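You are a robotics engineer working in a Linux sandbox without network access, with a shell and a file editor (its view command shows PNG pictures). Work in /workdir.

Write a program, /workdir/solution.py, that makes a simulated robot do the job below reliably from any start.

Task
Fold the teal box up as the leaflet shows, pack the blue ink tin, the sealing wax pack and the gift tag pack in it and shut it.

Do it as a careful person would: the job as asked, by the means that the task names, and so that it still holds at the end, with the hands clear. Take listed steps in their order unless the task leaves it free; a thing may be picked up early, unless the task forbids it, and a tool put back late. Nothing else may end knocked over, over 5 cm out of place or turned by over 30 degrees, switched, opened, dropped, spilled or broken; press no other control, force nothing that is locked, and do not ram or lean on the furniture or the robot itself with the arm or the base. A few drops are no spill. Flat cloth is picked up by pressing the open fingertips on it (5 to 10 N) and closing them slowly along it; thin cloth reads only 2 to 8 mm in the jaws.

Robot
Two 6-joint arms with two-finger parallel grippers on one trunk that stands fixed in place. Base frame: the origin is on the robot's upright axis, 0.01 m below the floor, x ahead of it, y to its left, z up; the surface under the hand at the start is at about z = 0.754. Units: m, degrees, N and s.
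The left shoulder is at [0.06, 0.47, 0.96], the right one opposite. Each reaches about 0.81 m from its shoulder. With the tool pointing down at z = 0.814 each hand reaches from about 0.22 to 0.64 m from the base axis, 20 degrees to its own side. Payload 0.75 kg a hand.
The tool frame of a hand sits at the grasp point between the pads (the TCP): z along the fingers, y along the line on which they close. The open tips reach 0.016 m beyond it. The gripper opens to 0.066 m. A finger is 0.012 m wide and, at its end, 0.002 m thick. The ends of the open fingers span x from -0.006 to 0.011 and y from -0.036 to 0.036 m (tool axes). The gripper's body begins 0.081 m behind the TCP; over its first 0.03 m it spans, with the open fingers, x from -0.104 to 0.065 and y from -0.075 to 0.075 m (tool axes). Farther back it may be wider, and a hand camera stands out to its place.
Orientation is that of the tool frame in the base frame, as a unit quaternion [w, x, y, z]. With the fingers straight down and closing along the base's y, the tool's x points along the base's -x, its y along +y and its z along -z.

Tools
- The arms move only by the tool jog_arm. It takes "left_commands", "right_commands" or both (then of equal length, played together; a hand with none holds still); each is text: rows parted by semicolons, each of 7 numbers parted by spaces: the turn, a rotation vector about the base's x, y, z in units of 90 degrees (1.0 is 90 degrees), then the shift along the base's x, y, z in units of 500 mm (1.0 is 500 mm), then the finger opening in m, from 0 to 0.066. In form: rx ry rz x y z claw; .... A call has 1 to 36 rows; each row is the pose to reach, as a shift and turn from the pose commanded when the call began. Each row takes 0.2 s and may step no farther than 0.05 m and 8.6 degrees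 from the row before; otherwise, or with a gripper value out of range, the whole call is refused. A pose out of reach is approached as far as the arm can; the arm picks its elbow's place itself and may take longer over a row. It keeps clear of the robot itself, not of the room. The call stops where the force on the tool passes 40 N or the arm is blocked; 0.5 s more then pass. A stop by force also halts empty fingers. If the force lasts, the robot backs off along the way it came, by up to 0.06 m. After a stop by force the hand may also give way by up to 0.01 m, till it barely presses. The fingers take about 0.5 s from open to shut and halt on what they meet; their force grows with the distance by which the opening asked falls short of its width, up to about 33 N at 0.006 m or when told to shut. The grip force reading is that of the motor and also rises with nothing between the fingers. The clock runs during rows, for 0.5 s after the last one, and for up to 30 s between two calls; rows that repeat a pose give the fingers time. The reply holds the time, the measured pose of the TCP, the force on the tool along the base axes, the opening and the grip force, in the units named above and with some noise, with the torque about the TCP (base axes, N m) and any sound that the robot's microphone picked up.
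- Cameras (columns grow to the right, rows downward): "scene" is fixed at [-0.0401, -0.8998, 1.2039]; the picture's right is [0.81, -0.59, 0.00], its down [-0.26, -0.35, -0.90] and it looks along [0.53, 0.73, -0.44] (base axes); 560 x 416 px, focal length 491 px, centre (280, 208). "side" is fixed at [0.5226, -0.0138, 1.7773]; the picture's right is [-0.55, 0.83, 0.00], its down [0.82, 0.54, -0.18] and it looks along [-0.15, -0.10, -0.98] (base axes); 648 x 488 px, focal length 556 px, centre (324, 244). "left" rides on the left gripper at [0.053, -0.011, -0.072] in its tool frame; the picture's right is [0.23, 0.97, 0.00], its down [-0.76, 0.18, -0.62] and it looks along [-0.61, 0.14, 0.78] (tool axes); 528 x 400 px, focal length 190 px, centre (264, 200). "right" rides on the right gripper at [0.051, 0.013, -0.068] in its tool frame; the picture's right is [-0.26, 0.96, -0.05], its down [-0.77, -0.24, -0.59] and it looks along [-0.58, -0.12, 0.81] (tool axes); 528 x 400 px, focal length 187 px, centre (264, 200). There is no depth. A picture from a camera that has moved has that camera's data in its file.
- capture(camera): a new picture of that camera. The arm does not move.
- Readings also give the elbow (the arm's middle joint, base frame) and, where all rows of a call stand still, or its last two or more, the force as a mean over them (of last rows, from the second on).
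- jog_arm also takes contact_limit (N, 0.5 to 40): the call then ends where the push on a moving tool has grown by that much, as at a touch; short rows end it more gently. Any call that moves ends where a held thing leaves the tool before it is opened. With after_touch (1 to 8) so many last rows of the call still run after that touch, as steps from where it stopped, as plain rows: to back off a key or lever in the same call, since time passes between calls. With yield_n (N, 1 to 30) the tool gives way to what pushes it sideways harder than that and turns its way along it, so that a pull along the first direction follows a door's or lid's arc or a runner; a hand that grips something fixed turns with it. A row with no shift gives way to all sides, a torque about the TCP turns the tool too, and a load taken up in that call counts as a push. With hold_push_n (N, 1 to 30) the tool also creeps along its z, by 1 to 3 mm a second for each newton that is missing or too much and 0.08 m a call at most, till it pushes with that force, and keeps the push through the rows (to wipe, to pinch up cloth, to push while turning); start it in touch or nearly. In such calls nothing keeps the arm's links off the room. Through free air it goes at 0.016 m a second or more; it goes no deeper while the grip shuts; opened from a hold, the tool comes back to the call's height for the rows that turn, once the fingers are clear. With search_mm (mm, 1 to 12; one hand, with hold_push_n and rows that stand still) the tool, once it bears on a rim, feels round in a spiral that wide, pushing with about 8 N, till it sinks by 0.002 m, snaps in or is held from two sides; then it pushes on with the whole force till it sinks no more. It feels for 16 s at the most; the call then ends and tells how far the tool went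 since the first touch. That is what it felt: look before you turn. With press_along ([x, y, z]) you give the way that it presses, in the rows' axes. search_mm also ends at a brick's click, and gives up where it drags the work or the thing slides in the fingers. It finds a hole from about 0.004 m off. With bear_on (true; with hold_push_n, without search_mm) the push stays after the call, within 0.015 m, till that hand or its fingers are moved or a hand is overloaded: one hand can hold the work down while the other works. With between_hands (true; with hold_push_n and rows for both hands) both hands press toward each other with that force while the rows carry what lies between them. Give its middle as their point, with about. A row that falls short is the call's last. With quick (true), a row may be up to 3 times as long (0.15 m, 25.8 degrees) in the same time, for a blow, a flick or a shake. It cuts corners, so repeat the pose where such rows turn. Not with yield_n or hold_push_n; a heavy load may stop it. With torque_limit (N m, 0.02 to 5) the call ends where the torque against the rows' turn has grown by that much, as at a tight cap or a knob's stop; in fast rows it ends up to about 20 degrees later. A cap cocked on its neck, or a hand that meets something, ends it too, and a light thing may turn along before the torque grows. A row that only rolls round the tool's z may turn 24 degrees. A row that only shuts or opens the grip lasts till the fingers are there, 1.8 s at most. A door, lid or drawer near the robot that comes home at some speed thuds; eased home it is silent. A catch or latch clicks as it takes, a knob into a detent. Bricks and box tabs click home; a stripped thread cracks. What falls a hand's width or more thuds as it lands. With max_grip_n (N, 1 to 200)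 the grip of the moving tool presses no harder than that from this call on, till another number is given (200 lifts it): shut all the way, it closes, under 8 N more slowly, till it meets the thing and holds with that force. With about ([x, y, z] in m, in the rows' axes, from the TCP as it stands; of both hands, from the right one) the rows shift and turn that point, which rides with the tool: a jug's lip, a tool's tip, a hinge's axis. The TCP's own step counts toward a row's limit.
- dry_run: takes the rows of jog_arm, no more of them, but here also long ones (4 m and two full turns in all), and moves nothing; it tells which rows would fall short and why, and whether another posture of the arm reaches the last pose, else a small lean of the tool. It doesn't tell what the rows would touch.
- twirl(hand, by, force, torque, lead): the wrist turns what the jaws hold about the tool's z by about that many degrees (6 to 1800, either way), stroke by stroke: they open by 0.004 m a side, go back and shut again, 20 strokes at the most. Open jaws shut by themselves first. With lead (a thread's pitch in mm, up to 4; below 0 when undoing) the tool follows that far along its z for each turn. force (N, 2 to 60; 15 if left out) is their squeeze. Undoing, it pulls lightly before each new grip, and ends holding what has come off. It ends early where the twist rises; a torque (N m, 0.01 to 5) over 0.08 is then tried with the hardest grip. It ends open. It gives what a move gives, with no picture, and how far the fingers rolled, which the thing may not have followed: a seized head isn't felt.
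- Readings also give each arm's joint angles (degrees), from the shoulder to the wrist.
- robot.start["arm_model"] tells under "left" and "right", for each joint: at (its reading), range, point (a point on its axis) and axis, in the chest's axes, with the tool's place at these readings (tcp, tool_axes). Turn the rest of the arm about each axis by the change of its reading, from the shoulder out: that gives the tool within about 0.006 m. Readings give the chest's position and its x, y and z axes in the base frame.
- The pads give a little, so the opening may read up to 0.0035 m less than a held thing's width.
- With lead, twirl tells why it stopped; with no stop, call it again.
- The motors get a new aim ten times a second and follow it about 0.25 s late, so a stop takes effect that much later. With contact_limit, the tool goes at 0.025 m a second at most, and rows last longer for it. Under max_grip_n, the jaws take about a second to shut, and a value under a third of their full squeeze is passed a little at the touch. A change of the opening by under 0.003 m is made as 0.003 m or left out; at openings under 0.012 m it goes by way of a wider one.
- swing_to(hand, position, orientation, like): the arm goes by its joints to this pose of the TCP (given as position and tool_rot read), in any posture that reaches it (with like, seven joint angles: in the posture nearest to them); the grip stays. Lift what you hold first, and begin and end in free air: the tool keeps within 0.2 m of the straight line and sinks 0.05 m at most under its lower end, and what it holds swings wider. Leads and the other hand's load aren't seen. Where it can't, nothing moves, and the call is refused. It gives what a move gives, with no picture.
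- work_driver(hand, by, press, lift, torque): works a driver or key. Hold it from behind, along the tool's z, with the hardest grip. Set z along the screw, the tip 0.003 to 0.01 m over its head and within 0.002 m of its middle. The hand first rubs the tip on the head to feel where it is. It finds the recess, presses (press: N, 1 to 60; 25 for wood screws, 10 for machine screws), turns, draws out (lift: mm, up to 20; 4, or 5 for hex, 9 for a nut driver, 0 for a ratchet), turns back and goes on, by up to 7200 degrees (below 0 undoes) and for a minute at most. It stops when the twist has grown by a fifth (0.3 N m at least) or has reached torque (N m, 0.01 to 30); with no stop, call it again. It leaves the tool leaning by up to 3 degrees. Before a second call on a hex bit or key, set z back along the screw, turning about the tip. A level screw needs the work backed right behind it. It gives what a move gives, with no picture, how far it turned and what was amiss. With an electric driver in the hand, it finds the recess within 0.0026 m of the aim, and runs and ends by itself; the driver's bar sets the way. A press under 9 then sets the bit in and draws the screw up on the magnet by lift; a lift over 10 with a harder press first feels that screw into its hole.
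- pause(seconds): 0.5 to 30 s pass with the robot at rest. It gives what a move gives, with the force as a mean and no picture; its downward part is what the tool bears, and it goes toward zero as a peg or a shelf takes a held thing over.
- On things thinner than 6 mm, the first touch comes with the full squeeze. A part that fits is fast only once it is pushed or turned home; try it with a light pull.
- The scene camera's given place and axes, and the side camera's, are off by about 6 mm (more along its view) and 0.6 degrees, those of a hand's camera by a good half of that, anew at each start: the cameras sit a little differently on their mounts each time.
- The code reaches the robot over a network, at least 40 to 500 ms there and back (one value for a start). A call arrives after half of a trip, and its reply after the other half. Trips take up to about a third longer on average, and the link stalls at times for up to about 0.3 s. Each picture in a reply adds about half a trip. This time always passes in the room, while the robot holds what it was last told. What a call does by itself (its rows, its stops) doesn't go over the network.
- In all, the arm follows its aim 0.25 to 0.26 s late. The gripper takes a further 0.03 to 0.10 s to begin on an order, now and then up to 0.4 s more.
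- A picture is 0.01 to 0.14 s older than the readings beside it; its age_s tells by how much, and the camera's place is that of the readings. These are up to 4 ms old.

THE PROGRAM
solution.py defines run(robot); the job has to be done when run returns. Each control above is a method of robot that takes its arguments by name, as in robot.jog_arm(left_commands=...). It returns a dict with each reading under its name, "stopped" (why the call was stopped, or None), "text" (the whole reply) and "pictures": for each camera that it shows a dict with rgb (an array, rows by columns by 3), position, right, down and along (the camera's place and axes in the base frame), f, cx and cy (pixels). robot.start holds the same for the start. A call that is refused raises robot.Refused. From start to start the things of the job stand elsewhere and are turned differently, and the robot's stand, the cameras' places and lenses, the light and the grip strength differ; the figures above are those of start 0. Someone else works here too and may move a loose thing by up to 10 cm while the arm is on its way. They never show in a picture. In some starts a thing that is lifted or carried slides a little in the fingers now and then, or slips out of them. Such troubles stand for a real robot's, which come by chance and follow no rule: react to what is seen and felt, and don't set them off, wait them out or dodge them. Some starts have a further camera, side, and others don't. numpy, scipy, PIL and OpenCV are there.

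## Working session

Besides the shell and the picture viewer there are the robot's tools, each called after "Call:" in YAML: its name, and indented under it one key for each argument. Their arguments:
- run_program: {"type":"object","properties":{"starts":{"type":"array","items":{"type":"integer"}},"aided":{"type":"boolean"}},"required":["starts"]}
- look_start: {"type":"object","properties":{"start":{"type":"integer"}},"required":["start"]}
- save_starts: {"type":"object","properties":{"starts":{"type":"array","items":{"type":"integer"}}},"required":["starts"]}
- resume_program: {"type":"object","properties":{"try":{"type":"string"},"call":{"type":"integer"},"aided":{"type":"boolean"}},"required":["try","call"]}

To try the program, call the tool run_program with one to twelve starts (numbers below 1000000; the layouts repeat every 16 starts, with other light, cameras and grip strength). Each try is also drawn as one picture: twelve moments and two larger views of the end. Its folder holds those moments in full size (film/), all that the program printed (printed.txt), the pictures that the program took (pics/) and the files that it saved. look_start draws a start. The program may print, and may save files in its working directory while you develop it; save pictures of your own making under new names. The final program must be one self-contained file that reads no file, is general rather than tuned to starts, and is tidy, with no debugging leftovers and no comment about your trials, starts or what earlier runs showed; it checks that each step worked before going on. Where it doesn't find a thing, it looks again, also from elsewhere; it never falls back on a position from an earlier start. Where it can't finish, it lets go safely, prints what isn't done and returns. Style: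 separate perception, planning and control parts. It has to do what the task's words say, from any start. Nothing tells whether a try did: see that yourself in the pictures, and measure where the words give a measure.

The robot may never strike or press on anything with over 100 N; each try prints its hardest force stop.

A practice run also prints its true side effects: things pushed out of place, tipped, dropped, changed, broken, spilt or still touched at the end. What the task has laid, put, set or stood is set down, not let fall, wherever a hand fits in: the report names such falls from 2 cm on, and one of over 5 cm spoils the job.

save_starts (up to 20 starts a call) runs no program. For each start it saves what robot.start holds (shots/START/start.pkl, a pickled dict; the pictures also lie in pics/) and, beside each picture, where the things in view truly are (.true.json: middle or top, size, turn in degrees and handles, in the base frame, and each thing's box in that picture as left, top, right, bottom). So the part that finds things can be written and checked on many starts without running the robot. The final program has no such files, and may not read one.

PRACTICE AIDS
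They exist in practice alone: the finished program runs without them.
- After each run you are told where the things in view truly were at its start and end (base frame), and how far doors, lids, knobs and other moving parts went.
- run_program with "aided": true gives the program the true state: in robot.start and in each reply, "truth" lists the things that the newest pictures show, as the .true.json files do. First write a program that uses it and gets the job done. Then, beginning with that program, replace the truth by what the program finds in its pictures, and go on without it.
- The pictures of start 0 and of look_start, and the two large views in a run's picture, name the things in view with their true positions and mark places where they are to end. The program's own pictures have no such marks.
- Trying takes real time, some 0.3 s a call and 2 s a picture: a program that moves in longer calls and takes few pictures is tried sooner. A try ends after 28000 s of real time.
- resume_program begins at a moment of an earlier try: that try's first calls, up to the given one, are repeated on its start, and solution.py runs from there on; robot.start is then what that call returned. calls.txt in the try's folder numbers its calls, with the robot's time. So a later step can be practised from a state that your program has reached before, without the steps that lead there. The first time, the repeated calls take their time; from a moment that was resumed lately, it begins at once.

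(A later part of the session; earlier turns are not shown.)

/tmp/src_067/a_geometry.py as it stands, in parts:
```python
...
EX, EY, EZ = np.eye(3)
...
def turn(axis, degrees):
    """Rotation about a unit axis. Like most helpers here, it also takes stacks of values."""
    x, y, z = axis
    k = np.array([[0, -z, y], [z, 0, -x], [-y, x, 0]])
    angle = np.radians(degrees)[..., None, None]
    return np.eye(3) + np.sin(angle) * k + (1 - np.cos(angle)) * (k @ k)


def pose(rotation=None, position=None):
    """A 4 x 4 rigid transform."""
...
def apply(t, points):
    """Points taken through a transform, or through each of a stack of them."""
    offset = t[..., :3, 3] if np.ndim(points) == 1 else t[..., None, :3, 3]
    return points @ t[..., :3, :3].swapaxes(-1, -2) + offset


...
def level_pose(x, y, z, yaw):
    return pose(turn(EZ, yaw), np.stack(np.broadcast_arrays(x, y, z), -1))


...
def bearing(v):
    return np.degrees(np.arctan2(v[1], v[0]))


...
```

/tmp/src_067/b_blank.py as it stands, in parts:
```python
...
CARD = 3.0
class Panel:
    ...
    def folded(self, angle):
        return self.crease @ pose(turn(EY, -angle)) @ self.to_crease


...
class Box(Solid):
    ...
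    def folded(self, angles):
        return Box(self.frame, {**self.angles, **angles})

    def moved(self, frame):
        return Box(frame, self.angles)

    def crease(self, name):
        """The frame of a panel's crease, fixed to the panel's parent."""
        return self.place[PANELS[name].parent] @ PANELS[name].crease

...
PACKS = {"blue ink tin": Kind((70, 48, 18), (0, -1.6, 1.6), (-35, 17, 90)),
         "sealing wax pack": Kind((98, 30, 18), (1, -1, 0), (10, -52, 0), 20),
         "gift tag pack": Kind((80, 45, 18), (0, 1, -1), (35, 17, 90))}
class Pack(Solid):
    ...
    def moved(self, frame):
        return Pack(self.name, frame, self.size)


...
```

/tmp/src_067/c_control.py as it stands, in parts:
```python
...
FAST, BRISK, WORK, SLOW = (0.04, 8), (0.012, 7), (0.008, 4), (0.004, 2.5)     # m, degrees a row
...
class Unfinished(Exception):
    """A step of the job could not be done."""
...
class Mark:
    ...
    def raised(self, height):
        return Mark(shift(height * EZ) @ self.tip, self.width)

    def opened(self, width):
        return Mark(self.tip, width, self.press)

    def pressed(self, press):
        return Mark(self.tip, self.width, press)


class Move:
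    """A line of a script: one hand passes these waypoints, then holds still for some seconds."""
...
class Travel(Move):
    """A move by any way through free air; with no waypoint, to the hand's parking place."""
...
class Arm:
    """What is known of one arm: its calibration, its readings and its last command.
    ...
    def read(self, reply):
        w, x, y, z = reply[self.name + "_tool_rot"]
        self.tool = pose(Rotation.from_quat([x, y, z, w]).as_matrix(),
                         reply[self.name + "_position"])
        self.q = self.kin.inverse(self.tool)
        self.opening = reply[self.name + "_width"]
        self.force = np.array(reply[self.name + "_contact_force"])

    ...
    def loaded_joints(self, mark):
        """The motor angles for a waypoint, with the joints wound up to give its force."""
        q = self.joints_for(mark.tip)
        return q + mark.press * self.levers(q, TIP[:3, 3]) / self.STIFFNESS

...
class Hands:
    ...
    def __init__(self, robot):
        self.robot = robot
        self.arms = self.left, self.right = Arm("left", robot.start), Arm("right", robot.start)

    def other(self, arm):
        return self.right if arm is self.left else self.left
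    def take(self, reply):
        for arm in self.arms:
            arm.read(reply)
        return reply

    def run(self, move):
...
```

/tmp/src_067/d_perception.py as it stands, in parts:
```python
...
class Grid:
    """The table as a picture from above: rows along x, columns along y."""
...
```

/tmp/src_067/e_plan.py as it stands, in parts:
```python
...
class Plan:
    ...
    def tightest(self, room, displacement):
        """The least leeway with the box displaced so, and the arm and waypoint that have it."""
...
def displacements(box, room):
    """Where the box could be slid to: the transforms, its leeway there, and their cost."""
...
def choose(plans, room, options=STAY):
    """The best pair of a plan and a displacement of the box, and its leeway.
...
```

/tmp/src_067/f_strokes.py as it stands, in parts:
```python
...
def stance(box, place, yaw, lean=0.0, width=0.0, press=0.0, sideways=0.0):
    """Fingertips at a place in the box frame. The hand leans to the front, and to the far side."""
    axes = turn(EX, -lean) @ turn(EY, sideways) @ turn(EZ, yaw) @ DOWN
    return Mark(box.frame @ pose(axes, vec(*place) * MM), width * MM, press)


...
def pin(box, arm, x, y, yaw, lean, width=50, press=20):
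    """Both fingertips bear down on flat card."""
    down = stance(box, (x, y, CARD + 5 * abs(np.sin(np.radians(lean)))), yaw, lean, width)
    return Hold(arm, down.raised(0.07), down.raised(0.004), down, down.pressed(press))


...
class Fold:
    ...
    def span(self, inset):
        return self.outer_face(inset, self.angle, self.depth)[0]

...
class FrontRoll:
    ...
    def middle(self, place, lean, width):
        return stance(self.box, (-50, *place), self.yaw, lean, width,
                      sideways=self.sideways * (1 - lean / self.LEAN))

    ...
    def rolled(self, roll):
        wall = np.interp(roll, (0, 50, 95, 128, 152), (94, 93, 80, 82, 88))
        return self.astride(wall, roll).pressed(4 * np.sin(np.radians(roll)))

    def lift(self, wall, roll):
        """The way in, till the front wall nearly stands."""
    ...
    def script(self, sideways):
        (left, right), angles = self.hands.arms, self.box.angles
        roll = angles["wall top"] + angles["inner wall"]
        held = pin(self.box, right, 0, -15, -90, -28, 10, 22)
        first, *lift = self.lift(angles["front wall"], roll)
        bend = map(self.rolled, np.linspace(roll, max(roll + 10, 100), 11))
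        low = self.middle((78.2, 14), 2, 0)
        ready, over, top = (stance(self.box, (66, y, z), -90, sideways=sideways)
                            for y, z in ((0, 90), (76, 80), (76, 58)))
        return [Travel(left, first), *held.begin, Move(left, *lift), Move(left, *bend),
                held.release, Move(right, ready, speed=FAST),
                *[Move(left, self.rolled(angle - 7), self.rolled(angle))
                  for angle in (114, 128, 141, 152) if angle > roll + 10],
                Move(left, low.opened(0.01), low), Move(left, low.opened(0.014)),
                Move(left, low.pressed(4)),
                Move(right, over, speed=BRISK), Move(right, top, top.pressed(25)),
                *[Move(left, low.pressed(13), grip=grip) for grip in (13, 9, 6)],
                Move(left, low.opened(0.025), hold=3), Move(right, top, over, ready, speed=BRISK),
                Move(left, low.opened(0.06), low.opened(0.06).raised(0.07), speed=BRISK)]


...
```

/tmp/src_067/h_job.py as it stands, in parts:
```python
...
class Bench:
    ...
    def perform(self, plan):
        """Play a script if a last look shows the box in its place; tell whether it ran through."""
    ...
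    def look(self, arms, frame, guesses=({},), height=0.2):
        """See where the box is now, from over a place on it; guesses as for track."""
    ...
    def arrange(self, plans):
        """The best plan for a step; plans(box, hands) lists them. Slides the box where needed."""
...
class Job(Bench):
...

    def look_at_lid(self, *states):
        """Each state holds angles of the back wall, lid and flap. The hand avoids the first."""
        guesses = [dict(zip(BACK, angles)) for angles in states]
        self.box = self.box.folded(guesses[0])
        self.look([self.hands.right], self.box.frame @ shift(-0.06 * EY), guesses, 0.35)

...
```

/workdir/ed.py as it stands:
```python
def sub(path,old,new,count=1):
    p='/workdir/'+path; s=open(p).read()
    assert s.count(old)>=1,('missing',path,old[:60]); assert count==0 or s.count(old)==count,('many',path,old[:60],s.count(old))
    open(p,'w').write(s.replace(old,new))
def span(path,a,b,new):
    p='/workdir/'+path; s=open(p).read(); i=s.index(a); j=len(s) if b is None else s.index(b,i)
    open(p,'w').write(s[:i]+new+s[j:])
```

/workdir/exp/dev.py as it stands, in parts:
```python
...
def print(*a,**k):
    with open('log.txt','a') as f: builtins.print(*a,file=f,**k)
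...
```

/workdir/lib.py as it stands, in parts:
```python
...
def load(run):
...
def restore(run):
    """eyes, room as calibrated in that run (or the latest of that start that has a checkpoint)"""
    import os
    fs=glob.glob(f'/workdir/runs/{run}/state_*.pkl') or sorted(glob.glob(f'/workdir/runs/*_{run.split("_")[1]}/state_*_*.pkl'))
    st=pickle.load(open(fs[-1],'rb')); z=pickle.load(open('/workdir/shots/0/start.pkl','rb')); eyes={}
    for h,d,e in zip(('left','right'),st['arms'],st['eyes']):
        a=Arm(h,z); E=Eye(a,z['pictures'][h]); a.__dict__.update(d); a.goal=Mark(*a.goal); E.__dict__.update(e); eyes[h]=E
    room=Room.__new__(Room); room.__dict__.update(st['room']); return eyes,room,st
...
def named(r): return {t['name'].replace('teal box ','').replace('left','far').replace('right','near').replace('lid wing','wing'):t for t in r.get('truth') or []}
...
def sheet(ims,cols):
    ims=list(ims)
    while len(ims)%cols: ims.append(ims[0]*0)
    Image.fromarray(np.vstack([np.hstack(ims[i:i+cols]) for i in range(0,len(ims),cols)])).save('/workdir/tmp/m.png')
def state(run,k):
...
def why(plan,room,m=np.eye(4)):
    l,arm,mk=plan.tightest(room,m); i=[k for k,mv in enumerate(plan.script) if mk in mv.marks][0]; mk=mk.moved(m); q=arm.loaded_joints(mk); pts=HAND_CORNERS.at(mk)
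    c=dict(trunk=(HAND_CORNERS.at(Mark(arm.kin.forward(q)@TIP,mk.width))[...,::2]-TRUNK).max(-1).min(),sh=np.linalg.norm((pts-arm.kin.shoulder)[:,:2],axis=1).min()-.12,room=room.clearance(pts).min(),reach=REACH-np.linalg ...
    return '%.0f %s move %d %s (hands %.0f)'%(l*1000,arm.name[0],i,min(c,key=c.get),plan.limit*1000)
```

View /workdir/tmp/m.png

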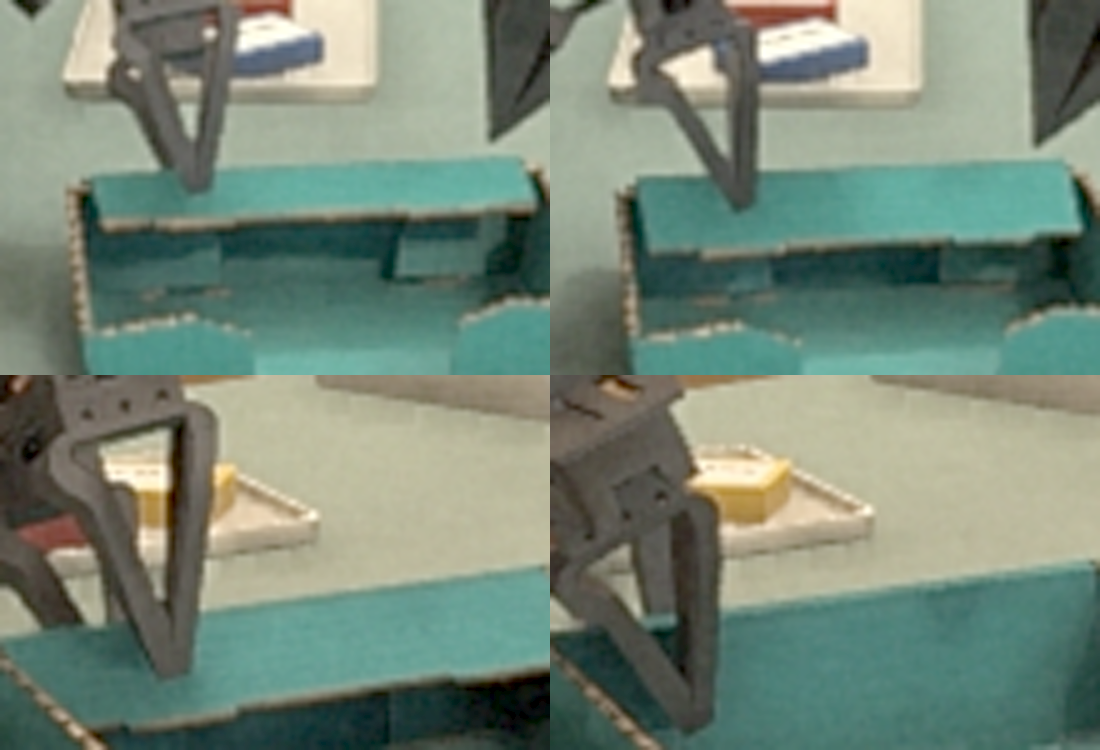

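```bash
cd /workdir && grep -c 'heard' runs/05[2-6]*/log.txt; ./seg 056 7 'lock the' | tail -14 | sed -E 's/ (NFE|FFE|NS|FS|NBE|FBE)=[0-9]+//g; s/ g0//';  ./seg 068 3 'lock the' | tail -13 | sed -E 's/ (NFE|FFE|NS|FS|NBE|FBE)=[0-9]+//g; s/ g0//'; ./py - <<'E'
from lib import *
for run in ('056_start7','068_start3','068_start0'):
    print(run,[(n,round(r['left_width']*1000),r['left_grasp_force']) for n,name,kw,r,note in load(run) if name=='jog_arm' and r['left_grasp_force']>3 and 280<n<395], [(n,name) for n,name,kw,r,note in load(run) if 'click' in r.get('text','')])
E
```

```text
runs/052_start7/log.txt:0
runs/053_start7/log.txt:1
runs/054_start7/log.txt:1
runs/055_start7/log.txt:0
runs/056_start7/log.txt:1
 255 IW=113 FW=90 WT=67 BW=-2 | box 1 -6 -1 tilt 3 | l e 2 -3 9 w8 g20 F 6 -9 -0
 256 IW=109 WT=61 BW=0 | box 0 -3 -1 | l e 1 -3 8 w15 g3 F 6 -10 0
 257 IW=116 WT=63 | box 0 -5 -1 tilt 1 | l e 1 -3 8 w8 g23 F 3 -6 14
 258 | box 0 -5 -1 tilt 1 | r e -1 0 0 w0 g17 F -9 -10 1
 259 BW=-1 | box 0 -5 -1 tilt 1 | r e -1 0 0 w0 g17 F -1 -2 29
 ! 260 heard: click, click
 260 IW=95 WT=86 | box 0 -5 -1 | l e 1 -3 5 w9 g14 F 0 2 18
 261 IW=93 WT=88 | box 0 -5 -1 | l e -1 -3 -1 w10 g9 F 8 -10 13
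 262 | box -2 -3 -2 | l e -3 0 -7 w10 g5 F 7 -11 12
 264 IW=90 WT=89 BW=0 | box -2 -3 -2 | l e 1 0 0 w26 F 1 0 -4
 265 | box -2 -3 -2 | r e -1 0 0 w0 g17 F 8 7 -2
 266 | box -2 -3 -2 | l e 0 0 0 w60 F 0 0 -5
 271 met 0.73 moved -2 -2 -1 err -1 1 0.5 FW 88/90 WT 90/89 IW 90/90
MARK call 272 t 631.0
 631 IW=92 FW=89 WT=78 | box -2 3 1 | l e -1 -1 4 w16 F 4 -15 -0
 633 | box -2 6 1 | l e -1 1 4 w16 F -1 2 -0
 635 IW=97 WT=74 | box -2 4 1 | l e 0 0 4 w14 F 0 2 11
 637 | box -2 4 1 | r e -1 1 0 w0 F -10 -8 0
 639 IW=98 | box -2 4 1 | r e -2 1 -1 w0 F 5 2 29
 641 | box -2 4 1 | l e 0 0 4 w14 F 0 2 20
 643 | box -2 4 1 | l e 0 0 0 w15 F 1 -2 15
 645 | box -2 4 0 | l e -2 0 -6 w16 F 2 0 10
 648 IW=96 | box -3 5 0 | l e -1 -2 3 w25 F 1 -2 -4
 650 | box -3 5 0 | r e 1 -1 0 w0 F 8 5 -2
 652 | box -3 5 0 | l e -1 0 2 w60 F 0 1 -3
 657 met 0.88 moved -3 3 0 err -1 -1 -0.0 FW 88/89 WT 90/75 IW 90/96
MARK call 658 t 1275.6
056_start7 [] [(260, 'jog_arm')]
068_start3 [(306, 2, 20.3), (307, 2, 20.1), (373, 20, 19.5), (375, 20, 20.1), (377, 20, 19.5), (379, 20, 19.5), (381, 20, 19.5), (383, 20, 12.7), (385, 20, 9.2), (387, 22, 6.8)] []
068_start0 [(315, 30, 3.6), (317, 18, 25.9), (319, 15, 7.0), (321, 8, 21.0), (323, 8, 20.7), (325, 8, 21.5), (327, 9, 22.3), (329, 9, 21.7), (331, 9, 21.9)] [(327, 'jog_arm')]
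```

```bash
cd /workdir && ./sum 068 -m | grep -o 'start[0-9]*\|sfw:[^|]*\|lfw:[^|]*' | tr '\n' ' '; ./py - <<'E'
from ed import *
F='src/f_strokes.py'
sub(F,'''        low = self.middle((78.2, 14), 2, 0)
''','''        wide, low = self.middle((66, CARD), 3, 34), self.middle((78.2, CARD + 1), 3, 0)
''')
sub(F,'''                Move(left, low.opened(0.01), low), Move(left, low.opened(0.014)),
                Move(left, low.pressed(4)),
''','''                Move(left, wide, wide.pressed(12)), Move(left, wide.pressed(3)),
                Move(left, low.opened(0.01), low, hold=3),
''')
E
./mk a
```

```text
start0 sfw:1 @281 lfw:1+1s @345 start1 sfw:1 @284 lfw:1+1s L3 @348 start3 sfw:1 @335 lfw:6+2s L4 !3 @658 start5 sfw:1 @313 lfw:1+1s @377 start8 sfw:1 @365 lfw:1+1s @429 start11 sfw:1 @301 lfw:2+5s L-26 !3 => the hands have no room for it 698.6 
```

```bash
cd /workdir && echo "VERBOSE={'pack','shut','lock','back wall'}; SNAP={'lock','shut'}; STOP_AFTER='lock'" > exp/a.py && sed -i 's/^        for _ in range(6):\n            self.perform(self.arrange(front/X/' src/h_job.py && cat >> exp/a.py <<'E'
_fr=front_rolls; cnt=[0]
def front_rolls(box,hands):
    if box.angles['wall top']>20: raise Unfinished('second try')
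    return _fr(box,hands)
E
./mk a; cat > lk <<'E'
#!/bin/bash
./seg $1 $2 'lock the' | sed -E 's/ (NFE|FFE|NS|FS|NBE|FBE)=[0-9]+//g; s/ g0//' | tail -${3:-18}
E
chmod +x lk
```

```text
(no output)
```

Call:
resume_program:
  try: "068_start3"
  call: 335
  aided: true

```text
start 3: the program ran to its end; ended at 896 s after 69 calls; force stops 0; side effects: none; picture: runs/069_start3/film.png
truly, at the start (base frame, m): teal box middle [0.402, -0.086, 0.737], turned -164.0 degrees; blue ink tin middle [0.257, 0.215, 0.749], turned -42.0 degrees; teal box inside top [0.403, -0.088, 0.738], turned -164.0 degrees; sealing wax pack middle [0.343, 0.232, 0.749], turned 142.0 degrees; gift tag pack middle [0.414, 0.246, 0.748], turned -34.0 degrees; picking tray middle [0.327, 0.24, 0.741], turned -86.0 degrees; teal box right side middle [0.286, -0.12, 0.737], turned to 0.0 degrees (shut 90.0, open 0.0); desk calendar middle [0.648, 0.422, 0.83], turned 118.0 degrees; teal box right front ear middle [0.256, -0.017, 0.737], turned to -0.0 degrees (shut 90.0, open 0.0); teal box front wall middle [0.371, 0.018, 0.737], turned to -0.0 degrees (shut 90.0, open 0.0); teal box right back ear middle [0.317, -0.223, 0.737], turned to 0.0 degrees (shut 90.0, open 0.0); teal box back wall middle [0.433, -0.19, 0.737], turned to -0.0 degrees (shut 90.0, open 0.0); teal box wall top middle [0.363, 0.046, 0.737], turned to -0.0 degrees (shut 90.0, open 0.0); teal box inner wall middle [0.355, 0.075, 0.737], turned to -0.0 degrees (shut 90.0, open 0.0); teal box left side middle [0.518, -0.052, 0.737], turned to 0.0 degrees (shut 90.0, open 0.0); teal box left front ear middle [0.487, 0.051, 0.737], turned to -0.0 degrees (shut 90.0, open 0.0)
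truly, at the end (base frame, m): teal box middle [0.35, -0.158, 0.737], turned -180.0 degrees; blue ink tin middle [0.257, 0.215, 0.749], turned -42.0 degrees; teal box inside top [0.35, -0.16, 0.738], turned -180.0 degrees; sealing wax pack middle [0.343, 0.232, 0.749], turned 142.0 degrees; gift tag pack middle [0.414, 0.246, 0.748], turned -34.0 degrees; teal box lid middle [0.351, -0.37, 0.737], turned to -0.0 degrees (shut 90.0, open 0.0); teal box right lid wing middle [0.241, -0.373, 0.737], turned to 0.1 degrees (shut 90.0, open 0.0); teal box lid flap middle [0.351, -0.468, 0.737], turned to 0.0 degrees (shut 90.0, open 0.0); teal box right back ear middle [0.285, -0.236, 0.764], turned to 91.7 degrees (shut 90.0, open 0.0); teal box back wall middle [0.35, -0.267, 0.737], turned to 0.0 degrees (shut 90.0, open 0.0); teal box left back ear middle [0.415, -0.236, 0.763], turned to 90.3 degrees (shut 90.0, open 0.0); teal box left lid wing middle [0.461, -0.373, 0.737], turned to 0.2 degrees (shut 90.0, open 0.0); picking tray middle [0.327, 0.24, 0.741], turned -86.0 degrees; teal box right side middle [0.255, -0.159, 0.763], turned to 88.3 degrees (shut 90.0, open 0.0); teal box left side middle [0.444, -0.158, 0.763], turned to 89.9 degrees (shut 90.0, open 0.0); teal box wall top middle [0.35, -0.079, 0.791], turned to 74.4 degrees (shut 90.0, open 0.0)
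truly, parts that move: teal box right side turns from 90 (shut) to 0 (open) degrees: 0 at the start, 0 to 143.3 on the way, 88.3 at the end; teal box right front ear turns from 90 (shut) to 0 (open) degrees: -0 at the start, -18.6 to 140.9 on the way, 89.5 at the end; teal box front wall turns from 90 (shut) to 0 (open) degrees: -0 at the start, -3.7 to 89.2 on the way, 89.1 at the end; teal box right back ear turns from 90 (shut) to 0 (open) degrees: 0 at the start, -18.6 to 154.6 on the way, 91.7 at the end; teal box back wall turns from 90 (shut) to 0 (open) degrees: -0 at the start, -1.7 to 0.8 on the way, 0 at the end; teal box wall top turns from 90 (shut) to 0 (open) degrees: -0 at the start, -0.1 to 97.4 on the way, 74.4 at the end; teal box inner wall turns from 90 (shut) to 0 (open) degrees: -0 at the start, -0 to 99.4 on the way, 97 at the end; teal box left side turns from 90 (shut) to 0 (open) degrees: 0 at the start, 0 to 144.4 on the way, 89.9 at the end
lock the front wall | l e 1 -1 1 w60 g0 F -0 -1 -4
  401 met 0.88 moved -2 2 0 err -1 -1 0.1 FW 88/89 WT 90/74 IW 90/97
MARK call 402 t 889.5
```

```bash
cd /workdir && ./lk 069 3; echo; ./seg 068 8 'wings' | head -24; ./seg 068 11 'lock the' | grep -E '\[|reach'
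```

```text
 364 WT=91 | box 2 -1 0 | l e 3 0 0 w50 F -1 7 5
 366 WT=93 IW=25 | box 2 0 0 | l e 3 -3 4 w44 F -2 6 7
 ! 367 stopped in row 4 (left hand): the held thing left the tool
 370 WT=97 IW=37 | box 2 0 0 | l e 3 -2 5 w36 F -3 10 7
 372 IW=48 | box 2 0 0 | l e 3 -2 5 w30 F -4 12 7
 374 IW=55 | box 2 1 0 | l e 1 0 1 w35 F 4 -7 17
 376 | box 1 1 0 | l e 0 0 1 w35 F 1 2 -2
 379 FW=89 IW=94 WT=76 | box 0 4 0 tilt 1 | l e 0 -1 2 w18 F 1 -6 -3
 381 IW=96 | box 0 4 0 tilt 1 | r e 0 0 -1 w0 F -9 -8 -0
 383 IW=99 WT=73 | box -1 4 0 tilt 1 | r e -1 1 0 w0 F 1 2 27
 385 | box -1 4 0 | l e 0 0 0 w16 F -1 3 18
 387 | box -1 4 0 | l e 0 0 0 w16 F -2 3 18
 389 | box -1 4 0 | l e 0 0 0 w16 F -1 3 18
 392 IW=97 WT=75 | box 0 3 0 | l e 2 -2 3 w25 F 1 -5 -4
 394 | box 0 3 0 | r e 0 -1 0 w0 F 9 6 -3
 396 | box 0 3 0 | l e 1 -1 1 w60 F 0 -1 -4
 401 met 0.88 moved -2 2 0 err -1 -1 0.1 FW 88/89 WT 90/74 IW 90/97
MARK call 402 t 889.5

== fold the lid's wings: [r6 25 -> 410 -120 -20] [r19 25] 431 glimpse 0.85 moved 1 3 0 err 2 3 0.2
 438 met 0.83 moved 1 3 -1 err 2 2 0.0
 [r6 25] 440 glimpse 0.85 moved -2 -1 1 err 0 0 0.6
 449 met 0.80 moved -6 -1 -2 err 0 1 0.3 fwing -2/0
 [r6 25] 451 glimpse 0.82 moved -1 0 0 err -1 0 0.6
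 460 met 0.83 moved -6 2 -3 err 0 0 0.3 fwing -2/0
 [r6 25] 462 glimpse 0.82 moved 0 0 0 err -1 0 0.5
 471 met 0.82 moved -5 1 -2 err 0 1 0.3 fwing -3/0
 [r6 25] 473 glimpse 0.85 moved -1 0 0 err -1 0 0.6
 482 met 0.82 moved -4 0 -2 err 0 1 0.2 fwing -2/0
 [r6 25] 484 glimpse 0.86 moved -1 -1 0 err -1 0 0.5
 493 met 0.82 moved -5 1 -2 err 0 1 0.3 fwing -3/0
 [r6 25] 495 glimpse 0.87 moved -1 0 0 err -1 1 0.7
 504 met 0.82 moved -4 1 -2 err 0 0 0.5 fwing -0/0
 [r6 25] 506 glimpse 0.83 moved -1 0 0 err -1 0 0.7
 515 met 0.81 moved -4 1 -2 err 0 1 0.3 fwing -1/1
 [r6 20] 517 glimpse 0.83 moved -1 0 0 err -1 0 0.7
 526 met 0.82 moved -4 1 -2 err -1 1 0.4 fwing -0/1
 [r6 15] 528 glimpse 0.86 moved -1 0 0 err -1 0 0.7
 537 met 0.83 moved -3 1 -2 err -1 1 0.4 fwing -0/1
 [r6 15] 539 glimpse 0.86 moved -1 0 0 err -2 1 0.6
 548 met 0.83 moved -3 1 -1 err 0 1 0.3 fwing -0/1
 [r6 10] 550 glimpse 0.86 moved -1 0 0 err -1 0 0.6
 559 met 0.86 moved -3 1 -1 err -1 0 0.4 fwing 1/0
== lock the front wall: [l7 9 -> 340 -180 -5] [r12 25] 304 glimpse 0.82 moved 1 0 0 err -2 0 0.0
 [l7 7] 317 glimpse 0.65 moved 0 -4 0 err -3 -3 0.7
 [l8 12] 369 glimpse 0.76 moved -1 -1 0 err -3 -1 -0.0 WT 32/57 IW 69/38
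 [l8 20 -> 345 -180 -10] [r18 25] 418 glimpse 0.72 moved 1 -1 0 err -2 1 0.1 WT 50/29 IW 35/62
 [l8 21] 431 glimpse 0.75 moved -1 0 0 err -3 1 -0.1 WT 50/29 IW 35/62
 [l8 20 -> 345 -180 -10] [r18 25] 488 glimpse 0.15 moved 15 31 0 err 13 30 -0.5 WT 31/13 IW 70/40 FS 86/68 FFE 84/74 NS 83/65 NFE 84/72
 [l8 20 -> 345 -180 -10] [r12 25] 501 | box 5 2 0 | r e -1 3 -1 w0 g0 F 1 1 2
 [l8 20 -> 345 -180 -10] [r12 25] 517 glimpse 0.35 moved 18 3 0 err 12 2 -0.0 WT 31/13 IW 70/40 FS 86/68 FFE 84/74 NS 83/65 NFE 84/72
 [l6 -26]
```

```bash
cd /workdir && ./py - <<'E'
from ed import *
F='src/f_strokes.py'
span(F,'''        held = pin(self.box, right, 0, -15, -90, -28, 10, 22)''','''

def front_rolls''','''        held = pin(self.box, right, 0, -25, -90, -28, 10, 22)
        first, *lift = self.lift(angles["front wall"], roll)
        bend = map(self.rolled, np.linspace(roll, max(roll + 10, 100), 11))
        wide, low = self.middle((66, CARD), 0, 34), self.middle((78.2, 7), 3, 0)
        back, ahead = self.middle((80, 6), -3, 0), self.middle((82, 9), 9, 0)
        prise = [Move(left, back.opened(0.01), back), Move(left, ahead, speed=SLOW, hold=2)]
        ready, over, top = (stance(self.box, (66, y, z), -90, sideways=sideways)
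                            for y, z in ((0, 90), (76, 80), (76, 58)))
        return [Travel(left, first), *held.begin, Move(left, *lift), Move(left, *bend),
                *[Move(left, self.rolled(angle - 7), self.rolled(angle))
                  for angle in (114, 128, 141, 152) if angle > roll + 10],
                Move(left, wide, wide.pressed(12)), Move(left, wide.pressed(3)), *prise,
                Move(left, ahead.opened(0.022), back.opened(0.022)), *prise, Move(left, low),
                held.release, Move(right, ready, over, speed=BRISK),
                Move(right, top, top.pressed(25)),
                *[Move(left, low.pressed(8), grip=grip) for grip in (13, 9, 6)],
                Move(left, low.opened(0.025), speed=SLOW, hold=3),
                Move(right, top, over, ready, speed=BRISK),
                Move(left, low.opened(0.06), low.opened(0.06).raised(0.07), speed=BRISK)]
''')
E
./py - <<'E'
from lib import *
J=state('068_start3',7); J.box=J.box.moved(level_pose(.355,-.16,J.room.z,0))
for p in list(front_rolls(J.box,J.hands))[:9]: print(why(p,J.room))
E
./mk a
```

```text
-49 l move 9 joint (hands -10)
-49 l move 9 joint (hands -12)
-49 l move 9 joint (hands -7)
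-26 l move 9 joint (hands -10)
-26 l move 9 joint (hands -6)
-42 r move 19 joint (hands 3)
-5 l move 9 joint (hands -9)
-5 l move 9 joint (hands 10)
-42 r move 19 joint (hands 25)
```

```bash
cd /workdir && cat > tmp/t21.py <<'E'
from lib import *
for s in (3,11,0,1,5,8):
    J=state(f'068_start{s}',7); P=list(front_rolls(J.box,J.hands)); p,m,l=choose(P,J.room,displacements(J.box,J.room)); F=m@J.box.frame
    _,arm,mk=p.tightest(J.room,m)
    print(s,P.index(p),round(l*1000),(F[:2,3]*1000).round(),round(bearing(F[:2,0])),why(p,J.room,m),arm.loaded_joints(mk.moved(m)).round())
print(arm.kin.low,arm.kin.high)
E
./py tmp/t21.py
```

```text
3 7 6 [ 360. -160.] -5 6 l move 9 joint (hands 10) [-73.  67.  46.  27.  64. -78.]
11 7 8 [ 370. -180.] -20 10 l move 9 joint (hands 10) [-69.  65.  46.  20.  56. -57.]
0 7 10 [ 345. -140.] -10 14 r move 18 reach (hands 10) [ 40.  56.  42.  16.  97. 143.]
1 7 10 [ 355. -160.] -5 13 r move 18 reach (hands 10) [ 40.  57.  41.  15.  99. 135.]
5 7 10 [ 360. -160.] -5 11 r move 18 reach (hands 10) [ 39.  58.  40.  15.  99. 134.]
8 7 10 [ 360. -160.] -5 11 r move 18 reach (hands 10) [ 40.  59.  40.  12.  97. 133.]
[-175. -104.    2. -175. -105. -175.] [175.  70. 178. 175. 126. 175.]
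```

```bash
cd /workdir && sed -i 's/self.middle((66, CARD), 0, 34)/self.middle((66, CARD), 4, 34)/' src/f_strokes.py && ./mk a
```

```text
(no output)
```

Call:
resume_program:
  try: "068_start3"
  call: 335
  aided: true

```text
start 3: the program ran to its end; ended at 911 s after 78 calls; force stops 0; side effects: none; picture: runs/070_start3/film.png
truly, at the start (base frame, m): teal box middle [0.402, -0.086, 0.737], turned -164.0 degrees; blue ink tin middle [0.257, 0.215, 0.749], turned -42.0 degrees; teal box inside top [0.403, -0.088, 0.738], turned -164.0 degrees; sealing wax pack middle [0.343, 0.232, 0.749], turned 142.0 degrees; gift tag pack middle [0.414, 0.246, 0.748], turned -34.0 degrees; picking tray middle [0.327, 0.24, 0.741], turned -86.0 degrees; teal box right side middle [0.286, -0.12, 0.737], turned to 0.0 degrees (shut 90.0, open 0.0); desk calendar middle [0.648, 0.422, 0.83], turned 118.0 degrees; teal box right front ear middle [0.256, -0.017, 0.737], turned to -0.0 degrees (shut 90.0, open 0.0); teal box front wall middle [0.371, 0.018, 0.737], turned to -0.0 degrees (shut 90.0, open 0.0); teal box right back ear middle [0.317, -0.223, 0.737], turned to 0.0 degrees (shut 90.0, open 0.0); teal box back wall middle [0.433, -0.19, 0.737], turned to -0.0 degrees (shut 90.0, open 0.0); teal box wall top middle [0.363, 0.046, 0.737], turned to -0.0 degrees (shut 90.0, open 0.0); teal box inner wall middle [0.355, 0.075, 0.737], turned to -0.0 degrees (shut 90.0, open 0.0); teal box left side middle [0.518, -0.052, 0.737], turned to 0.0 degrees (shut 90.0, open 0.0); teal box left front ear middle [0.487, 0.051, 0.737], turned to -0.0 degrees (shut 90.0, open 0.0)
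truly, at the end (base frame, m): teal box middle [0.35, -0.16, 0.737], turned 180.0 degrees; blue ink tin middle [0.257, 0.215, 0.749], turned -42.0 degrees; teal box inside top [0.35, -0.162, 0.738], turned 180.0 degrees; sealing wax pack middle [0.343, 0.232, 0.749], turned 142.0 degrees; gift tag pack middle [0.414, 0.246, 0.748], turned -34.0 degrees; teal box lid middle [0.349, -0.371, 0.737], turned to 0.1 degrees (shut 90.0, open 0.0); teal box right lid wing middle [0.239, -0.374, 0.737], turned to 0.1 degrees (shut 90.0, open 0.0); teal box lid flap middle [0.349, -0.47, 0.737], turned to 0.0 degrees (shut 90.0, open 0.0); teal box right back ear middle [0.285, -0.237, 0.764], turned to 91.9 degrees (shut 90.0, open 0.0); teal box back wall middle [0.35, -0.268, 0.737], turned to -0.1 degrees (shut 90.0, open 0.0); teal box left back ear middle [0.415, -0.238, 0.764], turned to 90.5 degrees (shut 90.0, open 0.0); teal box left lid wing middle [0.459, -0.375, 0.737], turned to 0.1 degrees (shut 90.0, open 0.0); picking tray middle [0.327, 0.24, 0.741], turned -86.0 degrees; teal box right side middle [0.255, -0.16, 0.764], turned to 89.3 degrees (shut 90.0, open 0.0); teal box left side middle [0.444, -0.16, 0.764], turned to 89.3 degrees (shut 90.0, open 0.0); desk calendar middle [0.648, 0.422, 0.83], turned 118.0 degrees
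truly, parts that move: teal box right side turns from 90 (shut) to 0 (open) degrees: 0 at the start, 0 to 90.2 on the way, 89.3 at the end; teal box right front ear turns from 90 (shut) to 0 (open) degrees: -0 at the start, -0 to 96 on the way, 89.6 at the end; teal box front wall turns from 90 (shut) to 0 (open) degrees: -0 at the start, -0 to 89.9 on the way, 89.5 at the end; teal box right back ear turns from 90 (shut) to 0 (open) degrees: 0 at the start, 0 to 92 on the way, 91.9 at the end; teal box back wall turns from 90 (shut) to 0 (open) degrees: -0 at the start, -1.4 to -0 on the way, -0.1 at the end; teal box wall top turns from 90 (shut) to 0 (open) degrees: -0 at the start, -0 to 97.4 on the way, 91.1 at the end; teal box inner wall turns from 90 (shut) to 0 (open) degrees: -0 at the start, -0 to 108.3 on the way, 88.1 at the end; teal box left side turns from 90 (shut) to 0 (open) degrees: 0 at the start, 0 to 90.2 on the way, 89.3 at the end
lock the front wall | l e 0 -0 2 w60 g0 F 1 1 -5
  410 met 0.91 moved -1 0 -0 err -1 -1 -0.1 FW 88/90 WT 90/91 IW 90/88
MARK call 411 t 903.9
```

```bash
cd /workdir && ./lk 070 3 22
```

```text
 366 IW=36 | box 2 -1 0 | l e 4 -2 5 w36 F -1 8 6
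 368 IW=49 | box 2 -1 0 | l e 4 -2 6 w29 F -2 10 7
 370 IW=57 | box 2 -1 0 | l e 2 0 0 w35 F 1 -2 15
 372 IW=55 | box 2 -1 0 | l e 1 -1 2 w35 F 0 4 1
 374 IW=103 WT=71 | box 2 0 0 | l e 2 -5 5 w14 F 0 0 5
 377 IW=108 | box 1 2 -1 | l e 0 -4 2 w12 F 6 -19 -7
 379 IW=103 WT=76 | box 1 2 -1 | l e 5 1 3 w22 F -3 13 4
 381 | box 1 2 -1 | l e 6 0 3 w9 F 2 -9 7
 384 | box -1 3 -1 | l e 2 -2 -1 w11 F 7 -20 -9
 386 IW=101 WT=79 | box -2 4 -1 | l e 2 4 1 w9 F -4 17 6
 388 BW=-1 | box 0 1 0 tilt 1 | r e -1 2 0 w9 F 0 0 -4
 ! 389 heard: click, click
 390 | box 0 1 0 tilt 1 | r e -1 0 -1 w0 F -8 -8 1
 392 IW=100 WT=80 | box 0 1 0 tilt 2 | r e -2 0 -2 w0 F 4 3 28
 394 IW=92 WT=89 | box 0 1 0 tilt 1 | l e 2 0 0 w9 F 3 -7 12
 396 IW=90 WT=91 | box 0 1 0 tilt 1 | l e 2 1 0 w9 F 0 3 10
 398 | box 0 2 0 | l e 2 1 -2 w9 F 2 1 9
 401 IW=88 | box 0 2 0 | l e 1 -1 2 w25 F 1 0 -3
 403 BW=0 | box 0 2 0 | r e 0 0 0 w0 F 8 7 -2
 405 | box 0 2 0 | l e 0 0 2 w60 F 1 1 -5
 410 met 0.91 moved -1 0 0 err -1 -1 -0.1 FW 88/90 WT 90/91 IW 90/88
MARK call 411 t 903.9
```

```bash
cd /workdir && ./py - <<'E'
from ed import *
sub('src/f_strokes.py','self.middle((80, 6), -3, 0), self.middle((82, 9), 9, 0)','self.middle((79, 6), -2, 0), self.middle((80.5, 9), 10, 0)')
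C='src/c_control.py'
sub(C,'''Arm("right", robot.start)
''','''Arm("right", robot.start)
        self.clicked = False
''')
sub(C,'''            arm.read(reply)
        return reply''','''            arm.read(reply)
        self.clicked |= bool(re.search("heard:.*click", reply["text"]))
        return reply''')
J='src/h_job.py'
span(J,'''        for _ in range(6):
            self.perform(self.arrange(front_rolls))''','''    def look_at_lid''','''        stood, self.hands.clicked = 0, False
        for _ in range(7):
            self.perform(self.arrange(front_rolls))
            self.look(self.hands.arms, self.box.crease("front wall") @ pose(turn(EZ, 60)),
                      sprung + [locked])
            if self.box.angles["front wall"] >= 80:
                self.box, stood = self.box.folded(locked), stood + 1
                if self.hands.clicked or stood == 3:
                    return
        raise Unfinished("the front wall's tabs don't click home")

''')
E
cat > moved.py <<'E'
"""when other things moved"""
from lib import *
import re
for d in sorted(glob.glob(f'runs/{sys.argv[1]}*')):
    run=d[5:]; last={}; out=[]; t=open(d+'/log.txt').read(); marks=[(s.split(':')[0],int((re.findall(r'MARK call (\d+)',s) or [9999])[0])) for s in t.split('== ')[1:]]
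    for n,name,kw,r,note in load(run):
        for t in r.get('truth') or []:
            k=t['name']
            if 'teal' in k or 'centre' not in t: continue
            step=next((l for l,m in marks if n<=m),'end'); c=np.array(t['centre'])
            if k in PACKS and ('pack' in step or 'shut' in step): continue
            if k in last and np.linalg.norm(c-last[k][1])>.002: out.append(f'{k} {np.linalg.norm(c-last[k][1])*1000:.0f}mm {last[k][0]}-{n} ({step})'); last[k]=(n,c)
            else: last[k]=(n,last.get(k,(0,c))[1])
    if out: print(run,'; '.join(out))
E
./py moved.py 068; ./seg 068 11 'lock the' | grep -E 'met|glim|!' | tail -12
```

```text
068_start0 blue ink tin 250mm 553-681 (end); sealing wax pack 200mm 553-681 (end); gift tag pack 136mm 553-681 (end)
068_start1 box leaflet 2mm 118-161 (fold the sides up); blue ink tin 190mm 558-728 (end); sealing wax pack 310mm 558-728 (end); gift tag pack 311mm 558-728 (end)
068_start11 box leaflet 3mm 53-54 (fold the sides up); box leaflet 2mm 131-132 (fold the sides up); box leaflet 2mm 137-138 (fold the sides up); box leaflet 15mm 150-213 (fold the far back ear in); box leaflet 6mm 248-254 (fold the far front ear in)
068_start5 box leaflet 15mm 163-171 (fold the sides up); blue ink tin 364mm 671-876 (end); sealing wax pack 402mm 671-876 (end); gift tag pack 309mm 671-876 (end)
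 ! 443 stopped in row 4 (left hand): the held thing left the tool
 ! 447 stopped in row 4 (left hand): the held thing left the tool
 482 met 0.46 moved 8 -16 8 err -2 1 -0.0 FW 62/51 WT 50/13 IW 60/40 FS 86/68 FFE 84/74 NS 83/65 NFE 84/72
 486 met 0.58 moved 9 -16 8 err -2 0 -0.1 FW 49/51 WT 31/13 IW 70/40 FS 86/68 FFE 84/74 NS 83/65 NFE 84/72
 [l8 20 -> 345 -180 -10] [r18 25] 488 glimpse 0.15 moved 15 31 0 err 13 30 -0.5 WT 31/13 IW 70/40 FS 86/68 FFE 84/74 NS 83/65 NFE 84/72
 493 met 0.48 moved -3 -1 0 err -5 -1 0.4 WT 31/13 IW 70/40 FS 86/68 FFE 84/74 NS 83/65 NFE 84/72
 497 met 0.51 moved -3 -2 0 err -5 -2 0.3 WT 31/13 IW 70/40 FFE 84/74 NS 83/65 NFE 84/72
 510 met 0.50 moved 8 -16 9 err -4 -1 0.3 WT 31/13 IW 70/40 FS 86/68 FFE 84/74 NS 83/65 NFE 84/72
 514 met 0.54 moved 7 -16 9 err -6 -1 0.3 WT 31/13 IW 70/40 FFE 84/74 NS 83/65 NFE 84/72
 [l8 20 -> 345 -180 -10] [r12 25] 517 glimpse 0.35 moved 18 3 0 err 12 2 -0.0 WT 31/13 IW 70/40 FS 86/68 FFE 84/74 NS 83/65 NFE 84/72
 522 met 0.48 moved 1 1 0 err -5 -1 0.2 WT 31/13 IW 70/40 FS 86/68 FFE 84/74 NS 83/65 NFE 84/72
 526 met 0.53 moved 1 0 0 err -5 -1 0.2 WT 31/13 IW 70/40 FFE 84/74 NS 83/65 NFE 84/72
```

```bash
cd /workdir && ./seg 068 11 'lock the' | awk '$1>369 && $1<478' | cut -d'|' -f1,3 | grep '=' | sed 's/ g0//' | tail -22;  ./seg 068 11 'sides|far back|far front' | grep -v ' met ' | sed -E 's/glimpse.*//' | tr '\n' ' '; echo; ./seg 068 5 'sides' | sed -E 's/glimpse.*//; s/met.*err [-0-9. ]*//' | tr '\n' ' '
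```

```text
 394 IW=104 WT=16 BW=0 | l e 1 -1 1 w47 F -4 7 8
 398 NFE=97 FFE=97 | r e -2 -1 -4 w0 F -1 -1 25
 400 IW=98 WT=22 | l e 1 -1 1 w48 F 3 -4 15
 402 NFE=92 FFE=92 FW=61 IW=85 WT=35 | l e -3 3 -10 w47 F 4 -9 10
 407 NFE=88 FFE=88 IW=96 WT=25 | l e -3 3 -10 w46 F 5 -11 -12
 409 IW=97 WT=22 | r e -1 1 1 w0 F 7 7 -2
 411 IW=62 NFE=85 WT=29 FS=84 FW=51 FFE=84 NS=82 | l e 0 0 1 w60 F -1 1 -4
 420 FS=88 FFE=86 | r e 1 -2 -1 w2 F 0 1 5
 424 FS=84 FFE=84 | r e 2 1 0 w30 F 0 0 -4
 436 WT=32 FW=65 | l e 4 4 0 w66 F -7 8 2
 438 FW=54 WT=33 | l e -1 5 -9 w56 F -2 5 -1
 446 FW=40 IW=98 WT=19 | l e -3 4 -10 w48 F -6 9 2
 450 NFE=78 FW=46 WT=28 IW=51 | l e -1 2 -7 w43 F -2 4 1
 454 FW=51 IW=47 NS=80 | l e 1 1 -3 w28 F -5 11 3
 456 NFE=86 FS=83 WT=-1 FW=82 IW=24 FFE=88 NS=66 BW=-2 | l e -5 -11 17 w8 F 3 -8 5
 458 NFE=78 WT=10 FW=66 IW=33 FFE=85 BW=1 | l e -5 -11 18 w14 F 1 -2 -1
 460 NFE=83 WT=3 FW=77 IW=24 FFE=87 NS=63 | l e -5 -9 15 w8 F 0 -2 18
 462 NFE=85 WT=0 FW=82 IW=22 BW=-2 | r e 7 -8 3 w0 F -9 -15 6
 464 NFE=87 WT=-5 FW=84 FS=66 NS=62 | r e 8 -20 -32 w0 F 3 -3 3
 473 FFE=74 NFE=73 FW=56 WT=13 IW=40 FS=67 NS=65 BW=0 | l e -1 -3 6 w25 F -2 4 -1
 475 NFE=72 | r e 0 1 -2 w0 F 8 7 -3
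 477 FW=51 | l e -2 -2 1 w60 F 0 0 -3
== fold the sides up: [r10 5] [r17 -40] [r10 5] 53   [r10 8] 64   [r10 15] 75   [r10 25] 86   [r10 25] 95   [r10 18] 104   ! 106 right hand out of reach, : row 13 (row 13: the arm would meet the robot's body  [r10 25 -> 325 -220 0] [r8 25] 117   [r10 25] 126   [r19 0 -> 370 -220 -10] [r8 17] 136   [r19 0 -> 370 -220 -10] [r8 17] 145   [r19 0] 154   [r19 3] 165   [r15 10] 176   [r11 18] 185   [r11 25] 194   [r11 24] 203  MARK call 212 t 429.2 == fold the far back ear in: [r16 10] 214  MARK call 228 t 477.2 == fold the far front ear in: [r28 14] 246  MARK call 259 t 578.6 
== fold the sides up: [l1 21] [r16 -31] [l1 21] 51   60 FS 2/4  [l1 21] 62   71 FS 15/17  [l1 25] 73   82 FS 28/29  [l1 25] 84   91 FS 40/36  [l1 23] 93   100 FS 56/56  [l1 4] 102   ! 104 left hand out of reach, : row 12 (row 12: the arm would meet the robot's body  113 FS 73/73  [l1 25 -> 325 60 -0] [l4 25] 115   122   [l1 25] 124   132 FS 82/81  [l0 20 -> 405 60 5] [l6 12] 134   141   [l0 19] 143   152 NS 14/17  [l4 25] 154   163 NS 26/27  [l8 18] 165   172 NS 39/38  [r11 25 -> 390 -100 -5] [r11 25] 175   182   [r17 18] 184   191 NS 59/58  [r11 25 -> 375 -140 -5] [r10 25] 193   200   [r11 24] 202   210 NS 86/84 MARK call 211 t 432.1 
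```

```bash
cd /workdir && ./seg 068 11 'lock the' | awk '$1>369 && $1<394' | grep '=' | sed 's/ g0//'; cat > leaf.py <<'E'
"""room map with the true leaflet and hand tracks: leaf.py RUN a b"""
from lib import *
ims=[]
for spec in sys.argv[1:]:
    run,a,b=spec.split(','); a,b=int(a),int(b); eyes,room,st=restore(run)
    im=np.dstack([room.free*120+(room.to_tall<0)*100,room.free*120+(room.to_tray<0)*100,room.free*120+(room.to_edge<0)*60]).astype('u1'); k=4
    im=cv2.resize(im,None,fx=k,fy=k,interpolation=cv2.INTER_NEAREST); px=lambda p:tuple(np.int32(((np.array(p[:2])-Grid.CORNER)/Grid.STEP+.5)*k)[::-1].tolist()); T={}
    for n,name,kw,r,note in load(run):
        if n<=a: T.update(named(r))
    t=T['box leaflet']; print({k:v for k,v in t.items() if k not in('name','box')})
    F=level_pose(*t['centre'],t['yaw']); s=np.array(t['size'])/2
    cv2.polylines(im,[np.array([px(apply(F,s*(i,j,0))) for i,j in((1,1),(1,-1),(-1,-1),(-1,1))])],True,(255,255,0),1)
    cy=px(t['centre'])[0]; ims.append(im[200:700,max(cy-300,0):max(cy-300,0)+600])
sheet(ims,2)
E
./py leaf.py 068_start11,50,54 068_start5,160,171
```

```text
 374 FW=59 | box 2 0 0 | l e 2 3 -3 w66 F -4 8 3
 376 NFE=89 IW=57 FW=55 WT=54 | box 2 0 0 | l e 3 6 -7 w53 F -1 6 3
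 378 NS=83 | box -1 -3 0 | r e 0 1 -1 w10 F 0 -1 -4
 380 IW=58 | box -2 -3 0 | r e 0 0 0 w0 F -7 -5 1
 382 IW=67 WT=47 NS=85 FFE=88 | box -3 -6 0 tilt 1 | l e -2 2 -7 w52 F -5 9 3
 384 NFE=94 IW=90 FW=60 WT=27 FS=88 NS=88 FFE=92 | box -2 -5 1 tilt 3 | l e -2 0 -1 w50 F -4 8 5
 386 NFE=96 IW=108 FW=62 WT=11 FS=90 NS=90 FFE=95 BW=2 | box -2 -7 1 tilt 2 | l e 3 -2 3 w47 F -3 9 5
 388 NFE=99 FFE=99 | box -2 -7 1 tilt 2 | l e 6 -2 5 w47 F -3 12 6
 390 FW=64 IW=107 WT=12 | box -6 -3 0 tilt 3 | l e 4 -7 12 w47 F 6 -12 1
{'centre': [0.573, -0.361, 0.872], 'size': [0.42, 0.193, 0.265], 'yaw': -87.0, 'tilt': 0, 'foot_top_z': [0.739, 1.004]}
{'centre': [0.607, 0.149, 0.875], 'size': [0.42, 0.193, 0.265], 'yaw': -85.0, 'tilt': 0, 'foot_top_z': [0.742, 1.008]}
```

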